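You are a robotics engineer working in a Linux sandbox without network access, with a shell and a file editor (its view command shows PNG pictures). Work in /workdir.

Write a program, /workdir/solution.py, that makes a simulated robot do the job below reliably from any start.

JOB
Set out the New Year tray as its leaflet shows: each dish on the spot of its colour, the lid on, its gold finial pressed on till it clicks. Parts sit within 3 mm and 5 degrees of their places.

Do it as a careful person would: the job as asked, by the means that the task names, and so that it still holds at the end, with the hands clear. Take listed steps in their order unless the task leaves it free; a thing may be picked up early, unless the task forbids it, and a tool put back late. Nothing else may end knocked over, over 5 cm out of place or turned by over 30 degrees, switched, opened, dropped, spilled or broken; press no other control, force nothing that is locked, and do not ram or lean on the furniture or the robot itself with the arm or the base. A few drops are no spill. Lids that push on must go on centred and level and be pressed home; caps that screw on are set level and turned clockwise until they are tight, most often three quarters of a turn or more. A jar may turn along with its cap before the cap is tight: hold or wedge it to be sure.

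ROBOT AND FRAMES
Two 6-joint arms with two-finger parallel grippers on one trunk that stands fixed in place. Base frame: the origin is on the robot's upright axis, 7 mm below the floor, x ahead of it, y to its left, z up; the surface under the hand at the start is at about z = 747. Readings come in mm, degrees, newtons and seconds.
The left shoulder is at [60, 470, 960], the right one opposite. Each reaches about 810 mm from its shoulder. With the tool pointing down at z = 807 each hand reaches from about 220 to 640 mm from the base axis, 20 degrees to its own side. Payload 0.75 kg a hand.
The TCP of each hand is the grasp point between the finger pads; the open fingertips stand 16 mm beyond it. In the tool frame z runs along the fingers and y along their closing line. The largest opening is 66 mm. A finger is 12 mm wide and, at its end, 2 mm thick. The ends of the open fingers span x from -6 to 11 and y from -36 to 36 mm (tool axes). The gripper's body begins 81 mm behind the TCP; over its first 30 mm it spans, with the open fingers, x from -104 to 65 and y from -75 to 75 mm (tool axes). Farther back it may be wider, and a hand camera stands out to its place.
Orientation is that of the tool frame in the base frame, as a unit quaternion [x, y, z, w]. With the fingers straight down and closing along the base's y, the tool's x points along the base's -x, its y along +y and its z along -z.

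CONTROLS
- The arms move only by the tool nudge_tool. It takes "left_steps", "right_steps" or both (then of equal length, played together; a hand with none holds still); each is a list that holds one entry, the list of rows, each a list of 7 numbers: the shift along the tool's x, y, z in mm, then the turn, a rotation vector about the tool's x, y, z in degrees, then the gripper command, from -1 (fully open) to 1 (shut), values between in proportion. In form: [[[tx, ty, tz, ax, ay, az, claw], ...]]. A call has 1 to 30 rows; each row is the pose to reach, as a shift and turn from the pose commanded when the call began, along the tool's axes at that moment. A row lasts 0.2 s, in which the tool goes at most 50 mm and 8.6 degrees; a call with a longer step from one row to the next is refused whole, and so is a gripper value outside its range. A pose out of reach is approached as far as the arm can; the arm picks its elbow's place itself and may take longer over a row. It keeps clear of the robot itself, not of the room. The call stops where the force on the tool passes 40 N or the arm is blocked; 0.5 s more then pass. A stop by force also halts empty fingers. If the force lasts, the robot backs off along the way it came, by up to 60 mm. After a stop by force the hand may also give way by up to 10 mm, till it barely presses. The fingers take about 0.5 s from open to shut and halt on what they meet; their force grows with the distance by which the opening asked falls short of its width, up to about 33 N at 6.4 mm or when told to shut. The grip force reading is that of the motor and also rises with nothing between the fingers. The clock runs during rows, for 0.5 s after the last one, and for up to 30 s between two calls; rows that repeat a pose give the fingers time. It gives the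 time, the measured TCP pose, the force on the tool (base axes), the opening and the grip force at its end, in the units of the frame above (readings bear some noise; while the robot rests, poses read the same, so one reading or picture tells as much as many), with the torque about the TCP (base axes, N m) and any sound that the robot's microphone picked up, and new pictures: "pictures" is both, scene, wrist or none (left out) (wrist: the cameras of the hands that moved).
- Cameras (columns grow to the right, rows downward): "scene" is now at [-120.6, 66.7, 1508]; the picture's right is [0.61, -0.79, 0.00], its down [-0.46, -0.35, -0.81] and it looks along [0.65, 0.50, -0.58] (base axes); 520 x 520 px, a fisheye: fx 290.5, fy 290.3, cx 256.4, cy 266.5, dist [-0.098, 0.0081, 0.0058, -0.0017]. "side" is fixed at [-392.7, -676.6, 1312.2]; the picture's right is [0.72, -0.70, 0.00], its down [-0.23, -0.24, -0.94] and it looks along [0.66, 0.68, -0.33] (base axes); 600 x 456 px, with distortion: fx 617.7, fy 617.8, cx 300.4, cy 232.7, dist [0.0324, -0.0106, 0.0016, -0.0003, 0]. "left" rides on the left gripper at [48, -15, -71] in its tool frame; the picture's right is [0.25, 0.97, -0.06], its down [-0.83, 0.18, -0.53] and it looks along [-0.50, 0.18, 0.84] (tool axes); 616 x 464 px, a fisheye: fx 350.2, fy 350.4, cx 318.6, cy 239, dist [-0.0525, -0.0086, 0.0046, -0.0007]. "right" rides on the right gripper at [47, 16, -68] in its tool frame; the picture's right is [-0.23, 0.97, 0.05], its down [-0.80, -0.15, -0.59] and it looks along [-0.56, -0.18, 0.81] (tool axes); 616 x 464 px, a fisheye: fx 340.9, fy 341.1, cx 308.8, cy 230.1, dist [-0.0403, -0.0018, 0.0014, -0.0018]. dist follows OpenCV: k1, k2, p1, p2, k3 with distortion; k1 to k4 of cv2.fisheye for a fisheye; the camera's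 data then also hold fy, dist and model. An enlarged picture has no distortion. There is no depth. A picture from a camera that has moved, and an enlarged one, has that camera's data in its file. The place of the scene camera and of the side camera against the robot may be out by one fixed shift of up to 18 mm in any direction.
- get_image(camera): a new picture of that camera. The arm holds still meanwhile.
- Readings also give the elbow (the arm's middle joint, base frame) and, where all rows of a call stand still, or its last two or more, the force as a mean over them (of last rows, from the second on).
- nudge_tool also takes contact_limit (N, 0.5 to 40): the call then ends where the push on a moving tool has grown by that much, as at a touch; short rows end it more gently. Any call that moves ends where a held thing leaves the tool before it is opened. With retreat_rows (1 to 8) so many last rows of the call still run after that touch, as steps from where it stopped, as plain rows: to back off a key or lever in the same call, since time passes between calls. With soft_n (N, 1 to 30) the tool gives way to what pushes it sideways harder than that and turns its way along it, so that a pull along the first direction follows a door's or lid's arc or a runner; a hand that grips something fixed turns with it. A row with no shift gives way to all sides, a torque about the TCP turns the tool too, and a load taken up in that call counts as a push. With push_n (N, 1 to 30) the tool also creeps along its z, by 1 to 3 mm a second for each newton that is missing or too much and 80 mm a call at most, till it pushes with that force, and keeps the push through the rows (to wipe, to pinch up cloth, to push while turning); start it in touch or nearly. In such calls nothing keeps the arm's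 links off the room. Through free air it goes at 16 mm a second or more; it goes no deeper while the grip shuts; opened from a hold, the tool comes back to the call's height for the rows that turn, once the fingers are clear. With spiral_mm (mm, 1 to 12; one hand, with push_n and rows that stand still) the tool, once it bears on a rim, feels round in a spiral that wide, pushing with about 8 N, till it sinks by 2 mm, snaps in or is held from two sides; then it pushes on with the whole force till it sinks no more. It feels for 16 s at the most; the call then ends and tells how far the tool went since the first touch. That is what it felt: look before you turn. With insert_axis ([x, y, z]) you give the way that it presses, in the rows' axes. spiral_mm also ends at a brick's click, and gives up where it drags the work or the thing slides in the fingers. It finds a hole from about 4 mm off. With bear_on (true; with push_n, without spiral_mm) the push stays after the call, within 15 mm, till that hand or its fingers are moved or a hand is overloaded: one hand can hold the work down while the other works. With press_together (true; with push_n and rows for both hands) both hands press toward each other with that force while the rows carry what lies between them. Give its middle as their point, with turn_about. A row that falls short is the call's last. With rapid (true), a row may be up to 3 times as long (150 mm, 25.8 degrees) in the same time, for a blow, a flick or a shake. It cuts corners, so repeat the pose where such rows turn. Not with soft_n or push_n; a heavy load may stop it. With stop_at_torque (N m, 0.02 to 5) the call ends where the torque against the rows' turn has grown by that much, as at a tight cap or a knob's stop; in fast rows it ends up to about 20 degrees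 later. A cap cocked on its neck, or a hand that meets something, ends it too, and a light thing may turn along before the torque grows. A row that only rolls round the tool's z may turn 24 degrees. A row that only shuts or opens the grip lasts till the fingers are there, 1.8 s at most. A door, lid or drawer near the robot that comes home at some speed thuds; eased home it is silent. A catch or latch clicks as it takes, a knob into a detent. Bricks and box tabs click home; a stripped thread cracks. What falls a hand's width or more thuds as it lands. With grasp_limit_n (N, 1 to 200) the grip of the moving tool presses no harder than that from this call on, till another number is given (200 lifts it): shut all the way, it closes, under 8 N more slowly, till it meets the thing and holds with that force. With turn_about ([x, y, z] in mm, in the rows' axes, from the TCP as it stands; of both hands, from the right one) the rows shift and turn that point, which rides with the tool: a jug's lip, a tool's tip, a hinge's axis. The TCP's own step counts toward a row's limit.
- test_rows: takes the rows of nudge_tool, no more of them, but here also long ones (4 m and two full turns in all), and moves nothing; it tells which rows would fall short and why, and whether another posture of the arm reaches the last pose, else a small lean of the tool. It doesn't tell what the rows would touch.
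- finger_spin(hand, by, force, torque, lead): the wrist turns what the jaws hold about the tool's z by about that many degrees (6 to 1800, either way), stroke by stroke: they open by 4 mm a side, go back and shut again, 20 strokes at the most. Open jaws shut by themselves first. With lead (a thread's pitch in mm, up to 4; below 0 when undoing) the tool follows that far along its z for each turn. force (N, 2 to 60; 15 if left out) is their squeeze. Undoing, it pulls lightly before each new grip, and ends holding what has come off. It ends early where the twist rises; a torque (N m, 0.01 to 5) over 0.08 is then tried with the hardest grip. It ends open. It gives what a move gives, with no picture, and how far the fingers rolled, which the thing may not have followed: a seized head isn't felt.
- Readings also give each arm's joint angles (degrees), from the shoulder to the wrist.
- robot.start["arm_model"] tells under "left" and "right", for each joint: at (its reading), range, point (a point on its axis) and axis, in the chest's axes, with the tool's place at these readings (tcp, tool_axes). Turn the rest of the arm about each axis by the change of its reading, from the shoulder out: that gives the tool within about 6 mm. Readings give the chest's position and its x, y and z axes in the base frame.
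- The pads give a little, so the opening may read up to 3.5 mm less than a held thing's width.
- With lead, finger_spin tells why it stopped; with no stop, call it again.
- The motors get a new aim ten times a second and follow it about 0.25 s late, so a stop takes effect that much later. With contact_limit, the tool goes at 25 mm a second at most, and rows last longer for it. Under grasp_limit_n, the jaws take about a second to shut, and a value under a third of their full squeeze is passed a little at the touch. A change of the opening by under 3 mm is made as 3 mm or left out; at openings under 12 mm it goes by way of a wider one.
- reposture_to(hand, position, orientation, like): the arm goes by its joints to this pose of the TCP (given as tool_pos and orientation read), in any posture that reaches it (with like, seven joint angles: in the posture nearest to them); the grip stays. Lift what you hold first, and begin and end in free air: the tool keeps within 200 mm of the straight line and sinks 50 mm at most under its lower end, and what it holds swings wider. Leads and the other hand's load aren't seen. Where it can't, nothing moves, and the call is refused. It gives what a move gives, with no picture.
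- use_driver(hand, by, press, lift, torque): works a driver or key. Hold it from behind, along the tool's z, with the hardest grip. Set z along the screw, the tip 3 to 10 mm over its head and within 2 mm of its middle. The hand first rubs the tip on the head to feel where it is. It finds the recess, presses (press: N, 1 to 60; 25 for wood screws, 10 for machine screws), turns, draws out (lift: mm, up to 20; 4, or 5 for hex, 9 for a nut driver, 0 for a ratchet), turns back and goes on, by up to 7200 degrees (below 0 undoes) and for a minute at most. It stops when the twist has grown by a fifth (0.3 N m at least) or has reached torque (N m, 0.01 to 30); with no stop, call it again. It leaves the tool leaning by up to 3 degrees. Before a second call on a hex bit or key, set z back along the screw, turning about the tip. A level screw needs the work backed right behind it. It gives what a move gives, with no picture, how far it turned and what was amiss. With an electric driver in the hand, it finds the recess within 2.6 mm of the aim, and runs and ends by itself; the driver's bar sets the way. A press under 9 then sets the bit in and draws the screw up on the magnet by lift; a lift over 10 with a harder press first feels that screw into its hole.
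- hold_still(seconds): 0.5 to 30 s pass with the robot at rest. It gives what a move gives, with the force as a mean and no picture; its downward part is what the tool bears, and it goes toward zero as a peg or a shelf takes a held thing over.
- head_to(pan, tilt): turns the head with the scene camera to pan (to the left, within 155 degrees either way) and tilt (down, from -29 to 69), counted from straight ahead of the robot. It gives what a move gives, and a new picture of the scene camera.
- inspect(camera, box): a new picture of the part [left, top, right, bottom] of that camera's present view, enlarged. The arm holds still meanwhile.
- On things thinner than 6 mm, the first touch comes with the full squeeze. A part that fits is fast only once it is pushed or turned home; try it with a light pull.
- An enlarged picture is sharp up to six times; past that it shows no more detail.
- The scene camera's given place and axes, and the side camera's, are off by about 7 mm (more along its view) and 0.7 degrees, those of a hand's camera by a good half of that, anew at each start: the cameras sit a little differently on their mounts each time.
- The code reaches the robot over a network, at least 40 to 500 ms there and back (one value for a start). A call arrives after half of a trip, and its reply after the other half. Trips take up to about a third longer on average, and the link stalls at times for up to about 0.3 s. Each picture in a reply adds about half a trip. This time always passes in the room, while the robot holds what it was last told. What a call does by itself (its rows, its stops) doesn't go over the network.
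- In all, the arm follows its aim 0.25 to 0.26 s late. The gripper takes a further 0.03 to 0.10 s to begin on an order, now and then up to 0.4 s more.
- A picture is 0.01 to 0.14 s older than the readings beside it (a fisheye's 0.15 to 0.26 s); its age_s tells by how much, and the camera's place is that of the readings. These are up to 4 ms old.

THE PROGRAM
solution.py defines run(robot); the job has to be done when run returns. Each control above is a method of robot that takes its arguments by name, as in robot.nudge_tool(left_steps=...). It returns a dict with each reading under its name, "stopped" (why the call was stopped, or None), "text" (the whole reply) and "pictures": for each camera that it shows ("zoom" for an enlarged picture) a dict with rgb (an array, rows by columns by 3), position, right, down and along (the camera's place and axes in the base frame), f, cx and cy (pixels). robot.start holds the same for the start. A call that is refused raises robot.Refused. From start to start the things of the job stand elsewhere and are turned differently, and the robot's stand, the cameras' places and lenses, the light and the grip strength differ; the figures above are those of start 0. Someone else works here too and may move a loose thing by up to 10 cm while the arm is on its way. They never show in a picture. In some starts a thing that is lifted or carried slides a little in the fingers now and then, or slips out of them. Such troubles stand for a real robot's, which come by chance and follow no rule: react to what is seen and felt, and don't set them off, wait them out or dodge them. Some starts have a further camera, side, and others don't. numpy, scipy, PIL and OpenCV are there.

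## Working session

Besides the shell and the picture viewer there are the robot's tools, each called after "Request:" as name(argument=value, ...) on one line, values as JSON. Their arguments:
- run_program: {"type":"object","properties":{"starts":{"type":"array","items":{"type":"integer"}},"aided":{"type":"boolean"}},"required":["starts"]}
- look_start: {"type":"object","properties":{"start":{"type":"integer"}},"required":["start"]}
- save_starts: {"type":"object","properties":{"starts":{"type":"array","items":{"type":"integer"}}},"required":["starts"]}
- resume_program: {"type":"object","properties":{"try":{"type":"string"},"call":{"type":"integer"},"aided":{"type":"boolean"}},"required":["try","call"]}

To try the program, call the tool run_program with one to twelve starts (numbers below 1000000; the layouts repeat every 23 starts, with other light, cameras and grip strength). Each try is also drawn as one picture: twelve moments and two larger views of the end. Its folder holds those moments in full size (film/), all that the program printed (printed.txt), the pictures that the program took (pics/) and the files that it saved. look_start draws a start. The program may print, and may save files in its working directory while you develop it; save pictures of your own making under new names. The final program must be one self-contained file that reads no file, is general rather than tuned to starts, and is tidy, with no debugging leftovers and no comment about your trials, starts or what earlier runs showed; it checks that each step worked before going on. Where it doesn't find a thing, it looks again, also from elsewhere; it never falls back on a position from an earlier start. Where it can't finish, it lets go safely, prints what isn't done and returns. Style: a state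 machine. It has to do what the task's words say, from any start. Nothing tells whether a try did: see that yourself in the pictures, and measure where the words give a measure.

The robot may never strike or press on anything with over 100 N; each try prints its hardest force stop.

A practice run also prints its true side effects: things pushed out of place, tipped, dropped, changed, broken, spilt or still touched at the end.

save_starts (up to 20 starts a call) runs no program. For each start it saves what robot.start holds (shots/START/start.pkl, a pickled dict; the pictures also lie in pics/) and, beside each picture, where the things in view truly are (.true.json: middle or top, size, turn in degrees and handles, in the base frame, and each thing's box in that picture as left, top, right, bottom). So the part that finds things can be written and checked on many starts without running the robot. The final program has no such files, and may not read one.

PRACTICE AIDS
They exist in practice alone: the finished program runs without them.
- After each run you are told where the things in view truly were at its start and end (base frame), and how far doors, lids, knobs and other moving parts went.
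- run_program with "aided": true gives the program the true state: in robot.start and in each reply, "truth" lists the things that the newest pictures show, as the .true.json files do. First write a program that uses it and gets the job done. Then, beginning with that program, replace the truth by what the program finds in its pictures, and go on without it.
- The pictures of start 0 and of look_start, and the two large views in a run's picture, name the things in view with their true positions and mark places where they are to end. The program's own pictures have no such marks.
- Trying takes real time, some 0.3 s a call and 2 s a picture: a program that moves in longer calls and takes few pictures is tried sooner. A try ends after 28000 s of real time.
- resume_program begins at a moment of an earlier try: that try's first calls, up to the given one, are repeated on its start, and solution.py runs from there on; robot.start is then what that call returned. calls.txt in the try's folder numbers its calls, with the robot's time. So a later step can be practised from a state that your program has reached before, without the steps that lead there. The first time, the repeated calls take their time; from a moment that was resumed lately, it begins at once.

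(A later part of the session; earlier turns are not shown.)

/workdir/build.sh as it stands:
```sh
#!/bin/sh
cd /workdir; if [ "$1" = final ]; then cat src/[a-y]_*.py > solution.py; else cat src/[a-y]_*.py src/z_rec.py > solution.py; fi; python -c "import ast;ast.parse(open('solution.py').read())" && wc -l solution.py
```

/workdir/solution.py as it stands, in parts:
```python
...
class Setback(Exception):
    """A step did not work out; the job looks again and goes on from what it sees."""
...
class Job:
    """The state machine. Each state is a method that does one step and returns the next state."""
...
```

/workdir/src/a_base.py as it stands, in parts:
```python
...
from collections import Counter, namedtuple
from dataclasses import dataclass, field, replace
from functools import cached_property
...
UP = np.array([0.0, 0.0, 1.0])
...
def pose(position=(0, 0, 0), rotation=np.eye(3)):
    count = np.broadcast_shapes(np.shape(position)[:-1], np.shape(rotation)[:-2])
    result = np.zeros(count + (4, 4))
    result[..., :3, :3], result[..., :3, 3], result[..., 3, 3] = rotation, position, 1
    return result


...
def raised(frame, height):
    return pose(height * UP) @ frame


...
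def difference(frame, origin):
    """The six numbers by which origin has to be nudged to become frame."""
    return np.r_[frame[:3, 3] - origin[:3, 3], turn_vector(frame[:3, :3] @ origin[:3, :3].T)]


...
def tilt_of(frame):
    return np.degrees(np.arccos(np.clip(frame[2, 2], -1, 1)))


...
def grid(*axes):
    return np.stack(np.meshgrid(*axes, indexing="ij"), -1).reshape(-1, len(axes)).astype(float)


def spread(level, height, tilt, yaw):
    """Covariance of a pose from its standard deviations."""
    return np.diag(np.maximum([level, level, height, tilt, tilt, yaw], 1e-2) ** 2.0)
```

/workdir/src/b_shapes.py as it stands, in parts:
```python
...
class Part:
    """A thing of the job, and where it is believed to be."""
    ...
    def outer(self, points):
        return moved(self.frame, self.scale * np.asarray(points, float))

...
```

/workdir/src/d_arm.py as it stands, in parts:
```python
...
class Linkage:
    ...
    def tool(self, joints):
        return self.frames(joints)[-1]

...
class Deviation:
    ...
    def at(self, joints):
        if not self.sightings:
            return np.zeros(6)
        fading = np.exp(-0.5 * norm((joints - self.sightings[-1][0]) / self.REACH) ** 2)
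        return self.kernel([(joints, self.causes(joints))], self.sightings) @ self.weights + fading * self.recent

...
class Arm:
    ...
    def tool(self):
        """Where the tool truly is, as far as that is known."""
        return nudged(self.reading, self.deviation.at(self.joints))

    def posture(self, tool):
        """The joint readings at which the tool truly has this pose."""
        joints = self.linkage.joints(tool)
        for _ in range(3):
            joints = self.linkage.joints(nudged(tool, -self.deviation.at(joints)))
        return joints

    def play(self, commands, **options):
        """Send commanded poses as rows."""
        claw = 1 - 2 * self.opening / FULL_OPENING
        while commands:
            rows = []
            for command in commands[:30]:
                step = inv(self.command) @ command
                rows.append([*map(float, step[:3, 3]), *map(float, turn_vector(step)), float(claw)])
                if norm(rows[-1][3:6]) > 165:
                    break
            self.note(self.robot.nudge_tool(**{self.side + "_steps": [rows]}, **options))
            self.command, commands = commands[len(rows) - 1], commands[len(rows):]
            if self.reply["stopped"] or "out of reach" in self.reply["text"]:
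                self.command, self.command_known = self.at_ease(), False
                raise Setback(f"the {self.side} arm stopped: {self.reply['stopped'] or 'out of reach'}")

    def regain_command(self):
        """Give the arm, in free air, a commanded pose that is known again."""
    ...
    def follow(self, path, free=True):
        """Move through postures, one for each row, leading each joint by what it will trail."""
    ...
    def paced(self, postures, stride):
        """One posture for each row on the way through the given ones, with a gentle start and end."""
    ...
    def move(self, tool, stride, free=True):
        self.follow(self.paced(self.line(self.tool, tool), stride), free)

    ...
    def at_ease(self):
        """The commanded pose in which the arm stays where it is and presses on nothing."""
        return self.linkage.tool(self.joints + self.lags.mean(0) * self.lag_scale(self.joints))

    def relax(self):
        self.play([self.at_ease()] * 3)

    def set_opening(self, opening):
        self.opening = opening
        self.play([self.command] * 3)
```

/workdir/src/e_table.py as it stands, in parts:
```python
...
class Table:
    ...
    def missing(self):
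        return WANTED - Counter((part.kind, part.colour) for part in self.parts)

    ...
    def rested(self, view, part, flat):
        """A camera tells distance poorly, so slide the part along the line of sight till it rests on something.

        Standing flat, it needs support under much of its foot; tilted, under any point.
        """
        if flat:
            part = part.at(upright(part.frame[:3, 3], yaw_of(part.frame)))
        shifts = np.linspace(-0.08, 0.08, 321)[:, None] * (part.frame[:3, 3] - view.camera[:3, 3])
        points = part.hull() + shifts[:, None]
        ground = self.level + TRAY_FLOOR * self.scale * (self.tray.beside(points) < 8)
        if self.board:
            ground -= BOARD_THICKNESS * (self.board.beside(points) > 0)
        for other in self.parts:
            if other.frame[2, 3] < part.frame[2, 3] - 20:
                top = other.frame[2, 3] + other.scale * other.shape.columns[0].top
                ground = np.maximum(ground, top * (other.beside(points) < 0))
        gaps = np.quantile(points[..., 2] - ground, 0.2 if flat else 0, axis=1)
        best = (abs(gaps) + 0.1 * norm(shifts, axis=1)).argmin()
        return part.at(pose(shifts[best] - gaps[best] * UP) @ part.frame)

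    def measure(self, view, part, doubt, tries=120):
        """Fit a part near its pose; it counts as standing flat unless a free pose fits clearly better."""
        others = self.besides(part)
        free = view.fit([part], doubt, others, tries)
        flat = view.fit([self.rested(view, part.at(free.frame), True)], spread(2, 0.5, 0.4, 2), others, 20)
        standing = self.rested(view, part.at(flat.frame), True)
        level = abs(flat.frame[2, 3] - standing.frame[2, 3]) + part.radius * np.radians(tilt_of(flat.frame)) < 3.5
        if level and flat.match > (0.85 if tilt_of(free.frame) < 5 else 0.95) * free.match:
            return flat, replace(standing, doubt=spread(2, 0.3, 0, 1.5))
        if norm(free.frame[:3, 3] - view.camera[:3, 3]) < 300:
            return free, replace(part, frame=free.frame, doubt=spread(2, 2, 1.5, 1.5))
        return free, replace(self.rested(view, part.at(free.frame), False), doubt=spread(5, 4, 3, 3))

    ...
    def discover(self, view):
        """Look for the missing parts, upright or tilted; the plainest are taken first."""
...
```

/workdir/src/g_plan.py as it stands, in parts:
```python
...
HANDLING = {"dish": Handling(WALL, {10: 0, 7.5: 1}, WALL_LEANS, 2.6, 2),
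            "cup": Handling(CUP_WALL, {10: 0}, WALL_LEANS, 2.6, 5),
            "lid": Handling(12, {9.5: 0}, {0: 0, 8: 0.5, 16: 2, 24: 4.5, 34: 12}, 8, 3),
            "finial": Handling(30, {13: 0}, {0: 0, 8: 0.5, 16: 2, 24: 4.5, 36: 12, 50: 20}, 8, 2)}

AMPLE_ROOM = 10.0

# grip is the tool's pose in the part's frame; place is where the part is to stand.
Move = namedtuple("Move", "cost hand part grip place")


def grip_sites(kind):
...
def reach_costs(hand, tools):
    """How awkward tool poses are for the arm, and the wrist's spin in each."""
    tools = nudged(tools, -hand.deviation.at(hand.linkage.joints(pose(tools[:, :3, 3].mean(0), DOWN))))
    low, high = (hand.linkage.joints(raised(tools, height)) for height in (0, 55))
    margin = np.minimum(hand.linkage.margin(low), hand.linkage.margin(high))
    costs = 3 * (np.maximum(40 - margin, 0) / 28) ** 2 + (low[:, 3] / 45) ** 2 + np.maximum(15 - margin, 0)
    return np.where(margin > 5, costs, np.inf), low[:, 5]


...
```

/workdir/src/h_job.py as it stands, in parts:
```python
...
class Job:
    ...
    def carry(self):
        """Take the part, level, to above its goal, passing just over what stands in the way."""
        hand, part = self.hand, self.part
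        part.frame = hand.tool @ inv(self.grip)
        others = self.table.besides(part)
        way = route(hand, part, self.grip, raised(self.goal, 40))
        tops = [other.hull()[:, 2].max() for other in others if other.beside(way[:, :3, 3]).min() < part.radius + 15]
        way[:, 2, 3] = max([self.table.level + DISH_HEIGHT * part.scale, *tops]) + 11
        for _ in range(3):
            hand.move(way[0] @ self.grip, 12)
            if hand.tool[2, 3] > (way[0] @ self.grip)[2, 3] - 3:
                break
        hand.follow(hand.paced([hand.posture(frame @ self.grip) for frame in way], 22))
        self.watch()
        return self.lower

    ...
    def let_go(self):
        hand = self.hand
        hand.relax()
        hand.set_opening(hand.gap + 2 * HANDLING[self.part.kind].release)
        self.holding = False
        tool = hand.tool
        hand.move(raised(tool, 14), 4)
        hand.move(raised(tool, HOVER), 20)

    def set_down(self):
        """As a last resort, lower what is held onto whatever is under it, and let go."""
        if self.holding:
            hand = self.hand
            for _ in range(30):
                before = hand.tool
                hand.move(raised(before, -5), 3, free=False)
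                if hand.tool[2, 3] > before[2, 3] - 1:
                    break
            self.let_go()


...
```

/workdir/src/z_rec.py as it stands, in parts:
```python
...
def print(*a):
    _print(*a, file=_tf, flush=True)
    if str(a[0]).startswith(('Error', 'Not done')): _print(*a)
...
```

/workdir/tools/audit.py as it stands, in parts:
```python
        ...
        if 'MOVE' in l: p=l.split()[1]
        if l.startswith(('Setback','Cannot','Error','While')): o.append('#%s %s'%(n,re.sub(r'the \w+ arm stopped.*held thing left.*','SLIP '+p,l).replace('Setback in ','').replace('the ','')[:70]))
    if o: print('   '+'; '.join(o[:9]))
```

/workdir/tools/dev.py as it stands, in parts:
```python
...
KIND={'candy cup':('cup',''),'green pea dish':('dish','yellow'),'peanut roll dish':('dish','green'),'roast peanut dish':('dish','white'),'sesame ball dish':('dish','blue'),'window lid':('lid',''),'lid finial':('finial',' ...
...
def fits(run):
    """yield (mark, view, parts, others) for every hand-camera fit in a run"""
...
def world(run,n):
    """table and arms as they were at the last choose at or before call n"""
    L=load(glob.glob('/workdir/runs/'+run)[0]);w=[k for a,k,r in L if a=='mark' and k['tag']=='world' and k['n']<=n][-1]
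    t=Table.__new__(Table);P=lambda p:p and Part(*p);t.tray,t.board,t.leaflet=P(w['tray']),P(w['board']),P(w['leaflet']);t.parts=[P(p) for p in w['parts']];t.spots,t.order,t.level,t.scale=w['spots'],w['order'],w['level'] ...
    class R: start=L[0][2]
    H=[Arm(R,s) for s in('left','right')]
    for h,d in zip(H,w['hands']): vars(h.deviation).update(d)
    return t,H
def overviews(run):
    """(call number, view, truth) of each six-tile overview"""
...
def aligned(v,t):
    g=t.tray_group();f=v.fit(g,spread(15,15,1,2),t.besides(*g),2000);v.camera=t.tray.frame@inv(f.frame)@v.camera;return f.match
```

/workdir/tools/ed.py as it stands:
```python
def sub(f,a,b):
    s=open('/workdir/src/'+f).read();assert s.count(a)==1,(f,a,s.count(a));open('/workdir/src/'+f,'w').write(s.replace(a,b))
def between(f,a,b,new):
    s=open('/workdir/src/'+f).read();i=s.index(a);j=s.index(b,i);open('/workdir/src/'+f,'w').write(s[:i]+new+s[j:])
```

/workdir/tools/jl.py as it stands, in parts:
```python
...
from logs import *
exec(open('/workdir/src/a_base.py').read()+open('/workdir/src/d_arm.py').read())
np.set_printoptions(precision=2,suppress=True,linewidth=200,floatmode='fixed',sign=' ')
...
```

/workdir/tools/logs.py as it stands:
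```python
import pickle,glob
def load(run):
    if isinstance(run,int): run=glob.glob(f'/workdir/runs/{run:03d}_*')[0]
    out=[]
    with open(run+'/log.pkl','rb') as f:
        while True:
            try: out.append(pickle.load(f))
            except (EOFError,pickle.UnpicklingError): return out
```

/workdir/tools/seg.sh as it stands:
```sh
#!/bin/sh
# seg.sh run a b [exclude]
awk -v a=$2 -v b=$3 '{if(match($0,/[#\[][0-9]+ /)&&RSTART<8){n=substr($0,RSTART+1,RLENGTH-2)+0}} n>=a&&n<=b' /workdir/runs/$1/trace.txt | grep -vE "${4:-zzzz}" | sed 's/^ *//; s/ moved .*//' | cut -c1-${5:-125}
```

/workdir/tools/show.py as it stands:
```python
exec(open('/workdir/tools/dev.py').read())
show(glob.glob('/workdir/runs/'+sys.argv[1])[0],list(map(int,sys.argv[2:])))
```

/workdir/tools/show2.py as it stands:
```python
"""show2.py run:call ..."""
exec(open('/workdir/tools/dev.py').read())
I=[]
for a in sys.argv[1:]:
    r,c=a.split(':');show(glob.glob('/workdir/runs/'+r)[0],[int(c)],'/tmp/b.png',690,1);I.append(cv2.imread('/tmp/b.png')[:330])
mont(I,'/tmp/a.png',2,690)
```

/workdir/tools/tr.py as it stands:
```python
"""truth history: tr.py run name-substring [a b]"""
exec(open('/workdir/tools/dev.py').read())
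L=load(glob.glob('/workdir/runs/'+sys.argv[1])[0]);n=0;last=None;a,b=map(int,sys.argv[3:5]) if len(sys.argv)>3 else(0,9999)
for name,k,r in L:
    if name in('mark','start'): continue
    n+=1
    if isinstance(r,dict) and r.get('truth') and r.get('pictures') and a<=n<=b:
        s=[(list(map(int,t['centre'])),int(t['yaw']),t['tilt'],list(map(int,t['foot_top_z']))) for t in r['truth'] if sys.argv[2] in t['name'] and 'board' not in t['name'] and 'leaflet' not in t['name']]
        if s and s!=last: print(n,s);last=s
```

```bash
cd /workdir && export OMP_NUM_THREADS=1 OPENBLAS_NUM_THREADS=1 && cat > /tmp/e.py <<'E'
exec(open('/workdir/tools/ed.py').read())
sub('d_arm.py',"self.command, self.command_known = self.at_ease(), False","self.command, self.command_known = self.at_ease() if self.reply[\"stopped\"] else self.reading, False")
sub('a_base.py',"from dataclasses","from contextlib import suppress\nfrom dataclasses")
sub('h_job.py',"""                break
        hand.follow(hand.paced([hand.posture(frame @ self.grip)""","""                break
        hand.regain_command()
        hand.follow(hand.paced([hand.posture(frame @ self.grip)""")
sub('h_job.py',"""        hand.relax()
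        hand.set_opening(hand.gap + 2 * HANDLING[self.part.kind].release)
        self.holding = False
""","""        with suppress(Setback):
            hand.relax()
        self.holding = False
        hand.set_opening(hand.gap + 2 * HANDLING[self.part.kind].release)
""")
sub('h_job.py',"""            for _ in range(30):
                before = hand.tool
                hand.move(raised(before, -5), 3, free=False)
                if hand.tool[2, 3] > before[2, 3] - 1:
                    break
""","""            with suppress(Setback):
                for _ in range(30):
                    before = hand.tool
                    hand.move(raised(before, -5), 3, free=False)
                    if hand.tool[2, 3] > before[2, 3] - 1:
                        break
""")
sub('g_plan.py',"AMPLE_ROOM = 10.0\n","""AMPLE_ROOM = 10.0
# The front and top of the plate that carries the arms, and the corners of the wrist that may meet it.
PLATE_FRONT, PLATE_TOP = 187.0, 850.0
WRIST_CORNERS = np.r_[grid([-104], [-35, 35], [-92, -125]), grid([65], [-35, 35], [-70, -95]),
                      grid([-35, 35], [-75, 75], [-81]), grid([-35, 35], [-40, 40], [-160])]
""")
sub('g_plan.py',"""    return np.where(margin > 5, costs, np.inf), low[:, 5]""","""    x, _, z = np.moveaxis(tools[:, :3, :3] @ WRIST_CORNERS.T + tools[:, :3, 3:], 1, 0)
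    clear = ((x > PLATE_FRONT) | (z > PLATE_TOP)).all(1)
    return np.where(clear & (margin > 5), costs, np.inf), low[:, 5]""")
between('e_table.py',"        gaps = np.quantile(","    def measure(",'''        gaps, lowest = np.quantile(points[..., 2] - ground, (0.17, 0.05) if flat else (0, 0), axis=1)
        misfits = (gaps ** 2 + lowest ** 2) / 0.5 + (norm(shifts, axis=1) / 40) ** 2
        best, weights = misfits.argmin(), np.exp(misfits.min() - misfits)
        rivals = np.pad(shifts - shifts[best], ((0, 0), (0, 3)))
        doubt = (spread(2, 0.2, 0, 1.5) if flat else spread(5, 4, 3, 3)) + rivals.T * weights @ rivals / weights.sum()
        return replace(part, frame=pose(shifts[best] - gaps[best] * UP) @ part.frame, doubt=doubt)

''')
sub('e_table.py',"return flat, replace(standing, doubt=spread(2, 0.3, 0, 1.5))","return flat, standing")
sub('e_table.py',"return free, replace(self.rested(view, part.at(free.frame), False), doubt=spread(5, 4, 3, 3))","return free, self.rested(view, part.at(free.frame), False)")
E
python /tmp/e.py; ./build.sh; cat > /tmp/u2.py <<'E'
exec(open('/workdir/tools/dev.py').read())
for run in sorted(sum((glob.glob('/workdir/runs/'+a+'*') for a in sys.argv[1:]),[])):
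  run=run[14:]
  for i,(n,v,T) in enumerate(overviews(run)):
    t,H=world(run,max(n,40));m=aligned(v,t);t.parts=[];t0=time.time()
    t.discover(v);tr=[x for x in T if x['name']=='new year tray'][0];off=t.tray.outer([0,0,11])-tr['centre'];o=[]
    for p in t.parts:
        c=p.outer([0,0,p.shape.height/2])-off;d=min((c-x['centre'] for x in T if KIND.get(x['name'])==(p.kind,p.colour)),key=norm)
        if norm(d)>4 or tilt_of(p.frame)>1 or p.doubt[2,2]>1: o.append('%s %s t%.0f sz%.1f'%(p,d.round(0),tilt_of(p.frame),p.doubt[2,2]**.5))
    print(run,n,'m%.2f'%m,dict(t.missing()),o,'%.0fs'%(time.time()-t0));break
E
python /tmp/u2.py 022 023 & python /tmp/t8.py '[0,3,5,6,10,15,17,19,21,22]' > /tmp/t8.txt; wait; cat /tmp/t8.txt
```

```text
1972 solution.py
022_start1 13 m0.90 {} [] 9s
022_start8 13 m0.89 {} ['white dish [-1.  1.  1.] t19 sz4.0'] 9s
022_start9 13 m0.87 {} ['green dish [-3. -3. -0.] t0 sz0.4'] 9s
023_start11 13 m0.89 {} ['white dish [ 2. -5.  0.] t0 sz0.4', 'green dish [-0. -5.  0.] t0 sz0.4', 'blue dish [ 1. -4.  0.] t0 sz0.4'] 8s
023_start12 13 m0.88 {} [] 4s
023_start13 13 m0.87 {} [] 8s
023_start14 13 m0.88 {} ['yellow dish [-4. -0.  1.] t0 sz0.4', 'white dish [-3. -3.  1.] t0 sz0.4', 'finial [2. 4. 0.] t0 sz0.4'] 8s
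023_start15 13 m0.89 {} ['cup [-1. -4.  0.] t0 sz0.4', 'yellow dish [-4. -3.  0.] t0 sz0.4', 'blue dish [ 1. -5.  0.] t0 sz0.4'] 9s
023_start16 13 m0.89 {} [] 9s
023_start18 13 m0.89 {} [] 4s
023_start20 13 m0.89 {} [] 10s
0 c13:1 g13:1 g25:5 w:0 w13:2 b:0 Rb>36:10 b:0 y:0 Ry>:3 y:0 l:0 f8:1 5s
3 c:0 g:0 g13:1 w:0 w13:0 b13:1 b13:1 y13:1 Ry>25:7 y:0 l:0 f8:2 3s
5 c:0 g:0 Rg>:5 g13:1 w25:2 Rw>36:9 w:0 b:0 b13:1 y:0 y13:1 l:0 f8:1 4s
6 c36:4 g:0 Rg>25:6 g13:1 Rw>13:4 w:0 Rw>25:7 w25:2 b25:2 b>36:11 b25:2 y:0 Ry>:4 y13:1 l:0 f8:1 10s
10 Rc>25:6 c:0 g:0 g36:6 Rw>25:7 w:0 Rw>36:11 w25:3 b:0 b>46:15 b25:2 Ry>:4 y13:0 y>25:6 y13:1 l8:1 f8:1 12s
15 c13:1 g:0 g13:1 w:0 w13:0 b36:4 Rb>36:9 b:0 y:0 y:1 l:0 f8:1 4s
17 c13:1 Rg>:5 g25:2 Rg>25:7 g:1 w:0 w13:0 b:0 b>36:8 b:0 Ry>:3 y:0 y>25:5 y:0 l:0 f:0 11s
19 Rc>13:4 c13:0 Rg>25:5 g:0 Rg>46:14 g25:2 w13:1 Rw>25:8 w25:3 Rb>:4 b:0 Rb>13:7 b25:3 Ry>:3 y:0 Ry>36:10 y25:2 l8:1 f8:2 13s
21 c25:2 g25:2 Rg>25:5 g:0 w13:1 Rw>:4 w13:1 b:0 Rb>:3 b:0 y13T:3 Ry>:4 y:0 l:0 f:0 6s
22 c25:2 g:0 Rg>13:4 g:0 Rw>25:6 w:0 Rw>25:7 w13:1 b13:1 b25:4 y:0 y:1 l:0 f8:1 7s
```

```bash
cd /workdir && export OMP_NUM_THREADS=1 OPENBLAS_NUM_THREADS=1; tools/seg.sh 023_start13 74 100 "survey|choose|sight tray|settle" 150 | head -30; python tools/tr.py 023_start13 "peanut roll" 74 100 | sed 's/(\[299, -208[^)]*)//'; tools/seg.sh 023_start18 352 368 "survey|choose|settle" 150 | head -30;  python tools/tr.py 023_start18 "sesame" 352 368
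```

```text
#76 held m0.90 n145 change [-0.0 0.0 0.2 -0.2 -0.0 -0.0] gap 1.9
#76 OFF [0.9 -0.8 10.3 -0.2 0.2 -0.1]
#79 held m0.92 n145 change [-0.1 0.1 0.2 -0.2 -0.0 -0.0] gap 1.9
#79 OFF [0.7 -1.1 11.4 -0.2 -0.2 -0.2]
#81 held m0.93 n145 change [-0.0 0.1 0.2 -0.2 -0.0 -0.0] gap 1.9
#81 OFF [-0.3 -0.1 9.3 0.1 -0.0 -0.4]
#83 held m0.88 n144 change [-0.1 -0.0 0.1 -0.1 -0.2 -0.1] gap 1.9
#83 OFF [-0.1 -0.6 0.7 -0.3 -0.0 0.2]
#83 release
Setback in release: the green dish does not sit in its place
#88 recover
discover: was missing {} now {} []
MOVE green dish by left from [499.7 244.0 754.3] to [497.6 245.7 755.8] placing True lean 0 site [-4.2 -21.5 23.7]
#95 approach
#98 sight green dish ok m0.86 n196 sur [-1.5 1.1 0.5 3.4 2.7 1.9]
#98 grasp
76 [([500, 247, 782], 91, 1, [765, 800]), ]
79 [([499, 247, 784], 91, 1, [766, 802]), ]
81 [([498, 248, 781], 91, 1, [764, 799]), ]
83 [([498, 248, 773], 92, 1, [755, 791]), ]
88 [([498, 248, 773], 92, 0, [756, 789]), ]
#353 held m0.95 n159 change [0.1 -0.0 0.0 -0.1 0.4 0.0] gap 2.3
#353 sight tray ok m0.80 n786 sur [-0.0 0.1 -0.1 -0.1 0.1 0.0]
#353 OFF [0.2 -3.0 17.5 -1.0 -0.3 -0.0]
#356 held m0.94 n162 change [-0.1 -0.0 0.0 0.0 -0.3 0.0] gap 2.3
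#356 sight tray ok m0.81 n780 sur [-0.0 -0.4 -0.0 -0.1 0.0 0.0]
#356 OFF [0.4 -0.1 16.8 0.2 -0.4 0.1]
#359 held m0.92 n162 change [-0.0 -0.0 -0.0 0.0 -0.1 -0.1] gap 2.3
#359 sight tray ok m0.80 n754 sur [-0.3 0.3 -0.0 -0.1 0.1 -0.0]
#359 OFF [0.3 -0.2 11.3 -0.3 -0.4 0.1]
#361 held m0.94 n133 change [0.1 0.0 -0.1 -0.2 0.2 0.3] gap 2.3
#361 sight tray ok m0.78 n674 sur [2.0 -1.1 0.2 -0.0 0.2 -0.5]
#361 OFF [0.5 -1.1 3.5 -0.5 -0.9 -0.4]
#362 bear F [0.5 0.2 1.6] at [574.9 240.6 795.8] None
#363 held m0.90 n143 change [0.0 0.0 -0.2 -0.2 0.2 -0.1] gap 2.3
#363 sight tray ok m0.77 n615 sur [0.2 -0.1 0.2 0.0 0.1 -0.1]
#363 OFF [0.3 -0.5 0.4 -0.7 -0.7 -0.2]
#363 release
#368 sight tray ok m0.80 n1060 sur [0.7 0.3 -0.5 -0.0 -0.1 0.0]
=> blue dish PLACED [0.1 -0.7 0.0 0.0 -0.0 -0.3] m0.87
MOVE yellow dish by left from [329.8 79.0 745.3] to [509.9 293.4 754.0] placing True lean 0 site [32.4 -9.6 26.5]
#368 approach
353 [([541, 240, 789], 10, 1, [769, 808]), ([402, 218, 771], -170, 0, [753, 789])]
356 [([541, 243, 788], 10, 1, [769, 807]), ([402, 218, 771], -170, 0, [753, 789])]
359 [([541, 243, 782], 10, 1, [763, 801]), ([402, 218, 771], -170, 0, [753, 789])]
361 [([543, 241, 774], 9, 1, [755, 794]), ([404, 218, 771], -170, 0, [753, 789])]
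363 [([543, 241, 771], 9, 1, [753, 790]), ([404, 218, 771], -170, 0, [753, 789])]
368 [([543, 241, 771], 10, 0, [753, 789]), ([404, 218, 771], -170, 0, [753, 789])]
```

```bash
cd /workdir && export OMP_NUM_THREADS=1 OPENBLAS_NUM_THREADS=1; cat > /tmp/u5.py <<'E'
exec(open('/workdir/tools/dev.py').read())
for run in sorted(glob.glob('/workdir/runs/02[23]*')):
    prev=None;o=[]
    for k,view,parts,others in fits(run):
        if k['state']=='release' and k['tries']==20:
            r=k['fit'].match/max(prev['fit'].match,.01);d=difference(prev['fit'].frame,Part(*prev['parts'][0]).frame)
            if r<0.95 or k['fit'].match<0.7 or abs(d[2])>1.5 or norm(d[3:5])>2.5: o.append('#%d %s free m%.2f flat m%.2f d[%s]'%(k['n'],parts[0],prev['fit'].match,k['fit'].match,' '.join('%.1f'%x for x in d)))
        prev=k
    print(run[14:],*o,sep='\n   ')
E
python /tmp/u5.py; python tools/show.py 023_start13 83 88
```

```text
022_start1
   #592 finial free m0.83 flat m0.82 d[-0.0 0.6 1.6 1.6 0.9 0.2]
022_start8
   #47 cup free m0.84 flat m0.84 d[-2.1 -1.7 -1.7 -0.1 -0.1 0.5]
022_start9
023_start11
   #91 green dish free m0.92 flat m0.81 d[-0.2 2.1 4.5 1.5 -1.7 0.1]
   #354 blue dish free m0.95 flat m0.89 d[-1.5 2.4 -0.5 3.5 2.7 0.3]
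   #449 yellow dish free m0.95 flat m0.91 d[1.1 -1.3 -0.6 -2.5 -0.7 0.1]
023_start12
   #228 blue dish free m0.90 flat m0.88 d[0.3 -1.1 1.0 -2.6 0.0 0.1]
   #259 yellow dish free m0.93 flat m0.92 d[-0.6 1.7 2.0 0.3 0.5 -0.1]
   #317 yellow dish free m0.97 flat m0.90 d[0.1 1.1 4.2 -1.1 -0.6 0.7]
023_start13
   #88 green dish free m0.87 flat m0.82 d[1.3 -1.5 -1.5 -4.2 -3.5 -1.3]
   #218 white dish free m0.95 flat m0.91 d[0.7 1.1 0.1 1.8 -1.9 0.0]
   #359 blue dish free m0.91 flat m0.87 d[1.1 0.1 -1.8 0.3 -2.2 -0.1]
   #389 blue dish free m0.92 flat m0.92 d[0.6 1.4 0.8 2.4 -0.9 -0.0]
   #448 yellow dish free m0.92 flat m0.89 d[2.6 1.1 -2.3 1.4 -0.0 -0.2]
   #521 lid free m0.95 flat m0.95 d[0.3 -0.4 2.1 0.1 -0.1 0.0]
023_start14
   #108 green dish free m0.93 flat m0.91 d[-0.9 2.8 -3.2 3.7 1.1 -0.7]
   #335 yellow dish free m0.93 flat m0.91 d[0.6 -1.6 -1.0 -3.3 -0.9 -0.2]
023_start15
   #87 green dish free m0.89 flat m0.87 d[-0.6 1.8 -2.2 1.8 0.4 0.1]
   #139 white dish free m0.90 flat m0.87 d[0.7 -0.6 -1.6 -1.4 -1.8 -0.5]
023_start16
   #81 green dish free m0.90 flat m0.86 d[0.5 1.3 -2.0 1.1 -0.6 0.1]
   #202 white dish free m0.91 flat m0.90 d[0.5 1.5 2.2 -0.0 0.1 -0.5]
023_start18
   #113 green dish free m0.90 flat m0.87 d[2.9 -0.6 0.1 0.3 -2.5 0.5]
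023_start20
   #48 cup free m0.96 flat m0.95 d[-0.2 0.6 -2.1 0.5 -0.6 -0.2]
   #326 yellow dish free m0.89 flat m0.85 d[-0.4 0.7 2.8 0.4 0.2 0.2]
   #475 finial free m0.94 flat m0.91 d[-0.1 -0.1 1.6 1.0 1.4 0.1]
```

View /tmp/a.png

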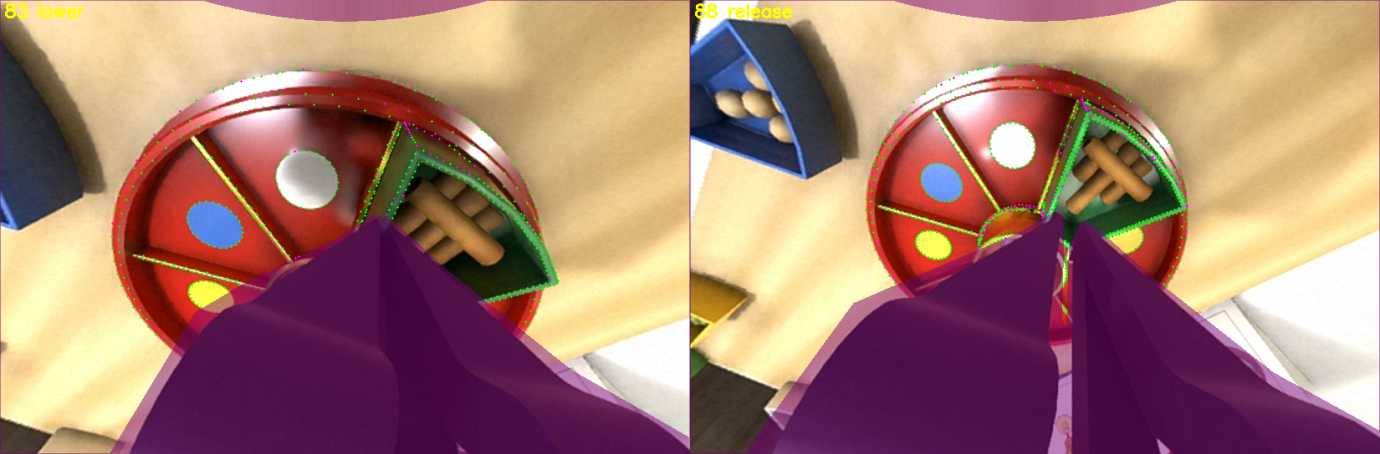

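```bash
cd /workdir && cat > tools/inject.py <<'E'

# ======== dev: let parts go on the way, to practise the recovery
_rng = None; _dropped = Counter()
_carry = Job.carry
def carry(self):
    global _rng
    _rng = _rng or np.random.default_rng(int(10 * self.robot.start['left_tool_pos'][0]) + SEED)
    key = (self.part.kind, self.part.colour)
    if not self.placing or self.returning or _dropped[key] >= DROPS.get(self.part.kind, 0): return _carry(self)
    hand = self.hand; follow = hand.follow; d = _rng.uniform(*RANGE)
    def cut(path, free=True):
        P = np.array([hand.linkage.tool(j)[:2, 3] for j in path]); left = norm(P - P[-1], axis=1)
        if left[0] < 15: return follow(path, free)
        _dropped[key] += 1
        k = max(int((left > d).sum()), 2); follow(path[:k], free)
        hand.opening = hand.gap + 8; follow(path[k - 1:k + 1], free); hand.set_opening(0)
        raise Setback('INJECTED drop of the %s %.0f mm short' % (self.part, left[min(k, len(left) - 1)]))
    hand.follow = cut
    try: return _carry(self)
    finally: del hand.follow
Job.carry = carry
E
./build.sh; (echo "SEED=0; DROPS=dict(cup=1,dish=1,lid=1,finial=2); RANGE=(10,130)"; cat tools/inject.py) >> solution.py; rm -rf runs/019_* runs/021_*
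```

```text
1972 solution.py
```

Request:
run_program(starts=[3,35,37,21], aided=true)

```text
start 3: the program ran to its end; ended at 1864 s after 1021 calls; force stops 8, the hardest at 53 N; side effects: festive knob on the floor; picture: runs/025_start3/film.png
truly, at the start (base frame, mm): new year tray middle [447.0, 362.0, 756.0], turned -84.0 degrees; candy cup middle [423.0, 116.0, 762.0], turned 12.0 degrees; peanut roll dish middle [546.0, 171.0, 762.0], turned 150.0 degrees; roast peanut dish middle [296.0, -22.0, 762.0], turned -79.0 degrees; sesame ball dish middle [541.0, 81.0, 762.0], turned 111.0 degrees; green pea dish middle [559.0, -19.0, 762.0], turned 15.0 degrees; peanut roll dish middle [260.0, 336.0, 762.0], turned -16.0 degrees; roast peanut dish middle [311.0, 99.0, 762.0], turned 69.0 degrees; sesame ball dish middle [280.0, 231.0, 762.0], turned -23.0 degrees; green pea dish middle [453.0, 3.0, 762.0], turned 76.0 degrees; window lid middle [365.0, 686.0, 773.0], turned -61.0 degrees; lid finial middle [244.0, 445.0, 759.0], turned -94.0 degrees; new year tray board middle [418.0, 333.0, 739.0], turned -85.0 degrees
truly, at the end (base frame, mm): new year tray middle [314.0, 564.0, 756.0], turned 9.0 degrees; candy cup middle [313.0, 565.0, 769.0], turned 123.0 degrees; peanut roll dish middle [378.0, 574.0, 769.0], turned 9.0 degrees; roast peanut dish middle [352.0, 616.0, 769.0], turned 54.0 degrees; sesame ball dish middle [324.0, 499.0, 769.0], turned -81.0 degrees; green pea dish middle [372.0, 527.0, 803.0], turned -35.0 degrees; peanut roll dish middle [250.0, 552.0, 769.0], turned -171.0 degrees; roast peanut dish middle [277.0, 511.0, 769.0], turned -126.0 degrees; sesame ball dish middle [303.0, 627.0, 769.0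], turned 99.0 degrees; green pea dish middle [366.0, 527.0, 769.0], turned -36.0 degrees; window lid middle [358.0, 768.0, 771.0], turned -83.0 degrees; lid finial middle [-297.0, 494.0, 7.0], turned -68.0 degrees
Not done: yellow dish, lid, finial

start 35: the program ran to its end; ended at 962 s after 486 calls; force stops 0; side effects: none; picture: runs/025_start35/film.png
truly, at the start (base frame, mm): new year tray middle [477.0, 296.0, 755.0], turned -94.0 degrees; candy cup middle [442.0, 51.0, 761.0], turned -97.0 degrees; peanut roll dish middle [340.0, -53.0, 761.0], turned -81.0 degrees; roast peanut dish middle [479.0, 113.0, 761.0], turned 0.0 degrees; sesame ball dish middle [354.0, 45.0, 761.0], turned 47.0 degrees; green pea dish middle [570.0, 16.0, 761.0], turned -85.0 degrees; peanut roll dish middle [453.0, -57.0, 761.0], turned -121.0 degrees; roast peanut dish middle [578.0, 108.0, 761.0], turned 13.0 degrees; sesame ball dish middle [354.0, 155.0, 761.0], turned 141.0 degrees; green pea dish middle [537.0, -95.0, 761.0], turned 86.0 degrees; window lid middle [533.0, 654.0, 774.0], turned -143.0 degrees; lid finial middle [319.0, 252.0, 759.0], turned 38.0 degrees; new year tray board middle [468.0, 280.0, 737.0], turned -93.0 degrees
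truly, at the end (base frame, mm): new year tray middle [477.0, 296.0, 755.0], turned -94.0 degrees; candy cup middle [479.0, 296.0, 770.0], turned 20.0 degrees; peanut roll dish middle [405.0, 167.0, 768.0], turned -106.0 degrees; roast peanut dish middle [480.0, 108.0, 761.0], turned 0.0 degrees; sesame ball dish middle [354.0, 45.0, 761.0], turned 47.0 degrees; green pea dish middle [570.0, 16.0, 761.0], turned -85.0 degrees; peanut roll dish middle [473.0, 226.0, 770.0], turned -94.0 degrees; roast peanut dish middle [578.0, 108.0, 761.0], turned 13.0 degrees; sesame ball dish middle [348.0, 164.0, 761.0], turned 151.0 degrees; green pea dish middle [537.0, -95.0, 761.0], turned 86.0 degrees; window lid middle [533.0, 654.0, 774.0], turned -143.0 degrees; lid finial middle [319.0, 252.0, 759.0], turned 38.0 degrees
Not done: green dish, white dish, blue dish, yellow dish, lid, finial

start 37: the program ran to its end; ended at 1251 s after 630 calls; force stops 0; side effects: none; picture: runs/025_start37/film.png
truly, at the start (base frame, mm): new year tray middle [466.0, 280.0, 754.0], turned -92.0 degrees; candy cup middle [442.0, 38.0, 759.0], turned -33.0 degrees; peanut roll dish middle [319.0, 137.0, 759.0], turned -144.0 degrees; roast peanut dish middle [448.0, -60.0, 759.0], turned 156.0 degrees; sesame ball dish middle [527.0, 112.0, 759.0], turned -48.0 degrees; green pea dish middle [294.0, -81.0, 759.0], turned 67.0 degrees; peanut roll dish middle [547.0, 29.0, 759.0], turned 25.0 degrees; roast peanut dish middle [552.0, -99.0, 759.0], turned 167.0 degrees; sesame ball dish middle [426.0, 120.0, 759.0], turned -73.0 degrees; green pea dish middle [317.0, 37.0, 759.0], turned -71.0 degrees; window lid middle [478.0, 522.0, 771.0], turned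 60.0 degrees; lid finial middle [327.0, 550.0, 757.0], turned 2.0 degrees; new year tray board middle [446.0, 276.0, 737.0], turned -94.0 degrees; new year tray leaflet middle [738.0, 245.0, 864.0], turned -96.0 degrees
truly, at the end (base frame, mm): new year tray middle [464.0, 280.0, 754.0], turned -92.0 degrees; candy cup middle [464.0, 280.0, 767.0], turned 25.0 degrees; peanut roll dish middle [461.0, 217.0, 767.0], turned -92.0 degrees; roast peanut dish middle [422.0, 327.0, 767.0], turned 133.0 degrees; sesame ball dish middle [527.0, 112.0, 759.0], turned -48.0 degrees; green pea dish middle [294.0, -81.0, 759.0], turned 67.0 degrees; peanut roll dish middle [467.0, 343.0, 767.0], turned 88.0 degrees; roast peanut dish middle [508.0, 233.0, 767.0], turned -48.0 degrees; sesame ball dish middle [506.0, 231.0, 800.0], turned -22.0 degrees; green pea dish middle [317.0, 37.0, 759.0], turned -71.0 degrees; window lid middle [478.0, 522.0, 771.0], turned 60.0 degrees; lid finial middle [327.0, 550.0, 757.0], turned 2.0 degrees
Not done: white dish, blue dish, yellow dish, lid, finial

start 21: the program ran to its end; ended at 2032 s after 1037 calls; force stops 2, the hardest at 43 N; side effects: none; picture: runs/025_start21/film.png
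truly, at the start (base frame, mm): new year tray middle [466.0, 171.0, 761.0], turned -79.0 degrees; candy cup middle [441.0, -69.0, 767.0], turned 173.0 degrees; peanut roll dish middle [513.0, -69.0, 767.0], turned 63.0 degrees; roast peanut dish middle [291.0, -139.0, 767.0], turned -116.0 degrees; sesame ball dish middle [431.0, -162.0, 767.0], turned 108.0 degrees; green pea dish middle [312.0, -64.0, 767.0], turned -82.0 degrees; peanut roll dish middle [532.0, 18.0, 767.0], turned 179.0 degrees; roast peanut dish middle [443.0, 15.0, 767.0], turned -122.0 degrees; sesame ball dish middle [317.0, 23.0, 767.0], turned -93.0 degrees; green pea dish middle [563.0, -164.0, 767.0], turned 170.0 degrees; window lid middle [467.0, 518.0, 778.0], turned 93.0 degrees; lid finial middle [606.0, 408.0, 765.0], turned 109.0 degrees; new year tray board middle [455.0, 179.0, 745.0], turned -96.0 degrees
truly, at the end (base frame, mm): new year tray middle [566.0, 139.0, 761.0], turned -53.0 degrees; candy cup middle [566.0, 138.0, 775.0], turned 179.0 degrees; peanut roll dish middle [602.0, 90.0, 774.0], turned -53.0 degrees; roast peanut dish middle [506.0, 147.0, 774.0], turned 171.0 degrees; sesame ball dish middle [423.0, 32.0, 767.0], turned -178.0 degrees; green pea dish middle [313.0, -64.0, 767.0], turned -82.0 degrees; peanut roll dish middle [530.0, 187.0, 774.0], turned 128.0 degrees; roast peanut dish middle [627.0, 131.0, 775.0], turned -8.0 degrees; sesame ball dish middle [551.0, 69.0, 783.0], turned 8.0 degrees; green pea dish middle [563.0, -164.0, 767.0], turned 170.0 degrees; window lid middle [467.0, 518.0, 778.0], turned 93.0 degrees; lid finial middle [606.0, 408.0, 765.0], turned 109.0 degrees
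Not done: white dish, blue dish, yellow dish, lid, finial
```

```bash
cd /workdir && sed -i "s/o\[:9\]/o[:int((sys.argv+[9])[2])]/; s/.replace('the ','')/.replace('the ','').replace('carry: INJECTED drop of','DROP')/" tools/audit.py; python tools/audit.py 025 22
```

```text
== 025_start21 NOT DONE worst 391.8 lid, yaw 88, tilt 15; F (36, 478, 'lower white dish') moves 20
   by: #710 tray moved 16 in carry blue dish; #714 tray moved 24 in lower blue dish; #716 tray moved 24 in lower blue dish; #721 tray moved 21 in lower blue dish; #728 tray moved 11 in lower blue dish; #731 tray moved 3 in lower blue dish
   tilts: #53 lift cup 11°; #100 lift gre 8°; #313 lower whi 8°; #318 lower whi 8°; #318 lower whi 9°; #326 carry whi 8°
   #32 DROP cup 22 mm short; #78 DROP green dish 5 mm short; #201 DROP white dish 14 mm short; #240 approach: white dish is not where it was; #321 lower: left arm stopped: stopped in row 4 (left hand): force on tool p; #398 lower: left arm stopped: stopped in row 3 (left hand): force on tool p; #478 lower: white dish has slipped out; #565 approach: white dish has been moved; #576 approach: white dish has been moved; #586 approach: white dish has been moved; #634 DROP blue dish 110 mm short; #741 lower: blue dish cannot be lined up; #797 grasp: fingers did not close on green dish; #835 choose: white dish cannot be taken; #881 grasp: fingers did not close on green dish; #928 grasp: fingers did not close on green dish; #966 choose: white dish cannot be taken; #1001 choose: white dish cannot be taken; #1036 choose: white dish cannot be taken
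== 025_start3 NOT DONE worst 1012.1 finial, yaw 0, tilt 80; F (39, 653, 'lower yellow dish') moves 24
   by: #295 tray moved 29 in carry blue dish; #299 tray moved 31 in lower blue dish; #302 tray moved 30 in lower blue dish; #304 tray moved 30 in lower blue dish; #306 finial moved 921 in lower blue dish; #306 tray moved 30 in lower blue dish
   tilts: #65 lift cup 11°; #121 lift gre 10°; #295 carry blu 42°; #299 lower blu 33°; #302 lower blu 32°; #304 lower blu 33°
   #34 DROP cup 45 mm short; #48 approach: cup has been moved; #84 approach: green dish has been moved; #101 DROP green dish 21 mm short; #171 DROP white dish 109 mm short; #244 DROP blue dish 8 mm short; #306 lower: blue dish cannot be lined up; #357 approach: blue dish has been moved; #414 DROP yellow dish 16 mm short; #504 lower: left arm stopped: stopped in row 3 (left hand): force on tool p; #580 lower: left arm stopped: stopped in row 3 (left hand): force on tool p; #654 lower: left arm stopped: stopped in row 3 (left hand): force on tool p; #725 lower: left arm stopped: stopped in row 5 (left hand): force on tool p; #796 lower: left arm stopped: stopped in row 3 (left hand): force on tool p; #868 lower: left arm stopped: stopped in row 4 (left hand): force on tool p; #938 lower: left arm stopped: stopped in row 4 (left hand): force on tool p; #1013 lower: left arm stopped: stopped in row 3 (left hand): force on tool p
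== 025_start35 NOT DONE worst 437.5 yellow dish, yaw 62, tilt 90; F (11, 62, 'press cup') moves 4
   by: #39 white dish moved 5 in survey cup; #154 blue dish moved 9 in carry green dish
   tilts: #54 lift cup 25°; #154 carry gre 90°
   #32 DROP cup 106 mm short; #77 DROP green dish 109 mm short; #205 choose: green dish is not to be seen; #240 choose: green dish is not to be seen; #275 choose: green dish is not to be seen; #310 choose: green dish is not to be seen; #345 choose: green dish is not to be seen; #380 choose: green dish is not to be seen; #415 choose: green dish is not to be seen; #450 choose: green dish is not to be seen; #485 choose: green dish is not to be seen
== 025_start37 NOT DONE worst 459.0 yellow dish, yaw 66, tilt 1; F (13, 65, 'press cup') moves 17
   by: #85 blue dish moved 7 in survey green dish; #225 blue dish moved 3 in survey white dish
   tilts: #101 lift gre 29°
   #32 DROP cup 21 mm short; #79 DROP green dish 41 mm short; #221 carry: SLIP white; #296 approach: white dish has been moved; #341 DROP blue dish 42 mm short; #382 approach: white dish is not where it was; #416 approach: white dish is not where it was; #456 approach: white dish has been moved; #490 approach: white dish is not where it was; #521 approach: white dish has been moved; #560 approach: white dish has been moved; #595 choose: white dish is not to be seen; #629 approach: white dish has been moved
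```

```bash
cd /workdir && export OMP_NUM_THREADS=1 OPENBLAS_NUM_THREADS=1; tools/seg.sh 025_start3 244 300 "survey|choose|settle|recover" 170 | grep -v "sight tray ok.*sur \[-\?[01]\." | tail -22; echo; tools/seg.sh 025_start21 636 714 "survey|choose|settle|recover" 170 | grep -v "sight tray ok.*sur \[-\?[01]\."| tail -16; python tools/show2.py 025_start3:291 025_start3:295 025_start21:706 025_start21:710
```

```text
#269 search
discover: was missing {('dish', 'blue'): 1} now {('dish', 'blue'): 1} []
discover: was missing {('dish', 'blue'): 1} now {('dish', 'blue'): 1} []
discover: was missing {('dish', 'blue'): 1} now {('dish', 'blue'): 1} []
discover: was missing {('dish', 'blue'): 1} now {('dish', 'blue'): 1} []
discover: was missing {('dish', 'blue'): 1} now {('dish', 'blue'): 1} []
discover: was missing {('dish', 'blue'): 1} now {('dish', 'blue'): 1} []
MOVE blue dish by left from [534.6 84.2 746.2] to [503.4 374.3 754.1] placing True lean 13 site [-5.1 21.0 24.4]
#282 approach
#286 sight blue dish ok m0.86 n258 sur [-0.2 0.2 -0.5 -0.3 -0.6 0.4]
#286 grasp
#288 sight blue dish ok m0.85 n244 sur [0.6 -0.3 0.1 0.0 -0.2 0.2]
#290 lift
#292 held m0.86 n153 change [-1.1 -0.1 -0.0 0.2 -1.0 -0.2] gap 2.0
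#292 carry
#295 held m0.84 n153 change [-0.2 0.1 -0.0 0.1 -0.1 0.1] gap 2.0
#295 sight tray ok m0.57 n736 sur [-5.0 26.7 -0.5 0.2 -0.3 13.1]
#295 OFF [10.3 -44.6 46.5 -0.2 -0.1 -13.6]
#295 lower
#299 held m0.81 n154 change [0.1 0.1 0.0 0.1 -0.1 0.2] gap 2.0
#299 sight tray ok m0.54 n667 sur [-15.9 26.9 0.0 0.5 -0.5 14.9]
#299 OFF [24.0 -44.4 36.2 -0.1 0.2 -15.8]

=> blue dish parked [2.1 -0.7 0.0 0.0 0.0 -0.5] m0.95
MOVE blue dish by left from [307.9 20.7 749.8] to [416.3 152.0 757.2] placing True lean 0 site [28.3 -8.3 22.5]
#697 approach
#701 sight blue dish ok m0.92 n238 sur [1.0 -1.4 -0.9 -0.3 0.1 0.0]
#701 grasp
#703 sight blue dish ok m0.90 n220 sur [-0.4 0.5 0.1 -0.2 0.1 -0.2]
#705 lift
#707 held m0.92 n177 change [-0.4 0.2 -0.1 0.1 -0.1 0.3] gap 1.8
#707 carry
#710 held m0.92 n176 change [-0.1 0.1 -0.2 0.2 0.3 0.1] gap 1.8
#710 sight tray ok m0.62 n487 sur [18.0 0.6 -1.9 -1.1 -0.1 3.4]
#710 OFF [-17.8 0.9 46.1 0.1 -0.7 -3.9]
#710 lower
#714 held m0.93 n175 change [0.0 0.0 -0.1 0.2 0.0 -0.2] gap 1.8
#714 sight tray ok m0.61 n456 sur [24.2 -6.9 -2.4 -0.2 -0.2 4.3]
#714 OFF [-25.6 11.9 34.3 0.4 -0.3 -4.3]Traceback (most recent call last):
  File "/workdir/tools/show2.py", line 5, in <module>
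    r,c=a.split(':');show(glob.glob('/workdir/runs/'+r)[0],[int(c)],'/tmp/b.png',690,1);I.append(cv2.imread('/tmp/b.png')[:330])
                     ~~~~^^^^^^^^^^^^^^^^^^^^^^^^^^^^^^^^^^^^^^^^^^^^^^^^^^^^^^^^^^^^^^
  File "<string>", line 51, in show
  File "/workdir/tools/mont.py", line 5, in mont
    H=max(i.shape[0] for i in ims);W=max(i.shape[1] for i in ims)
ValueError: max() iterable argument is empty
```

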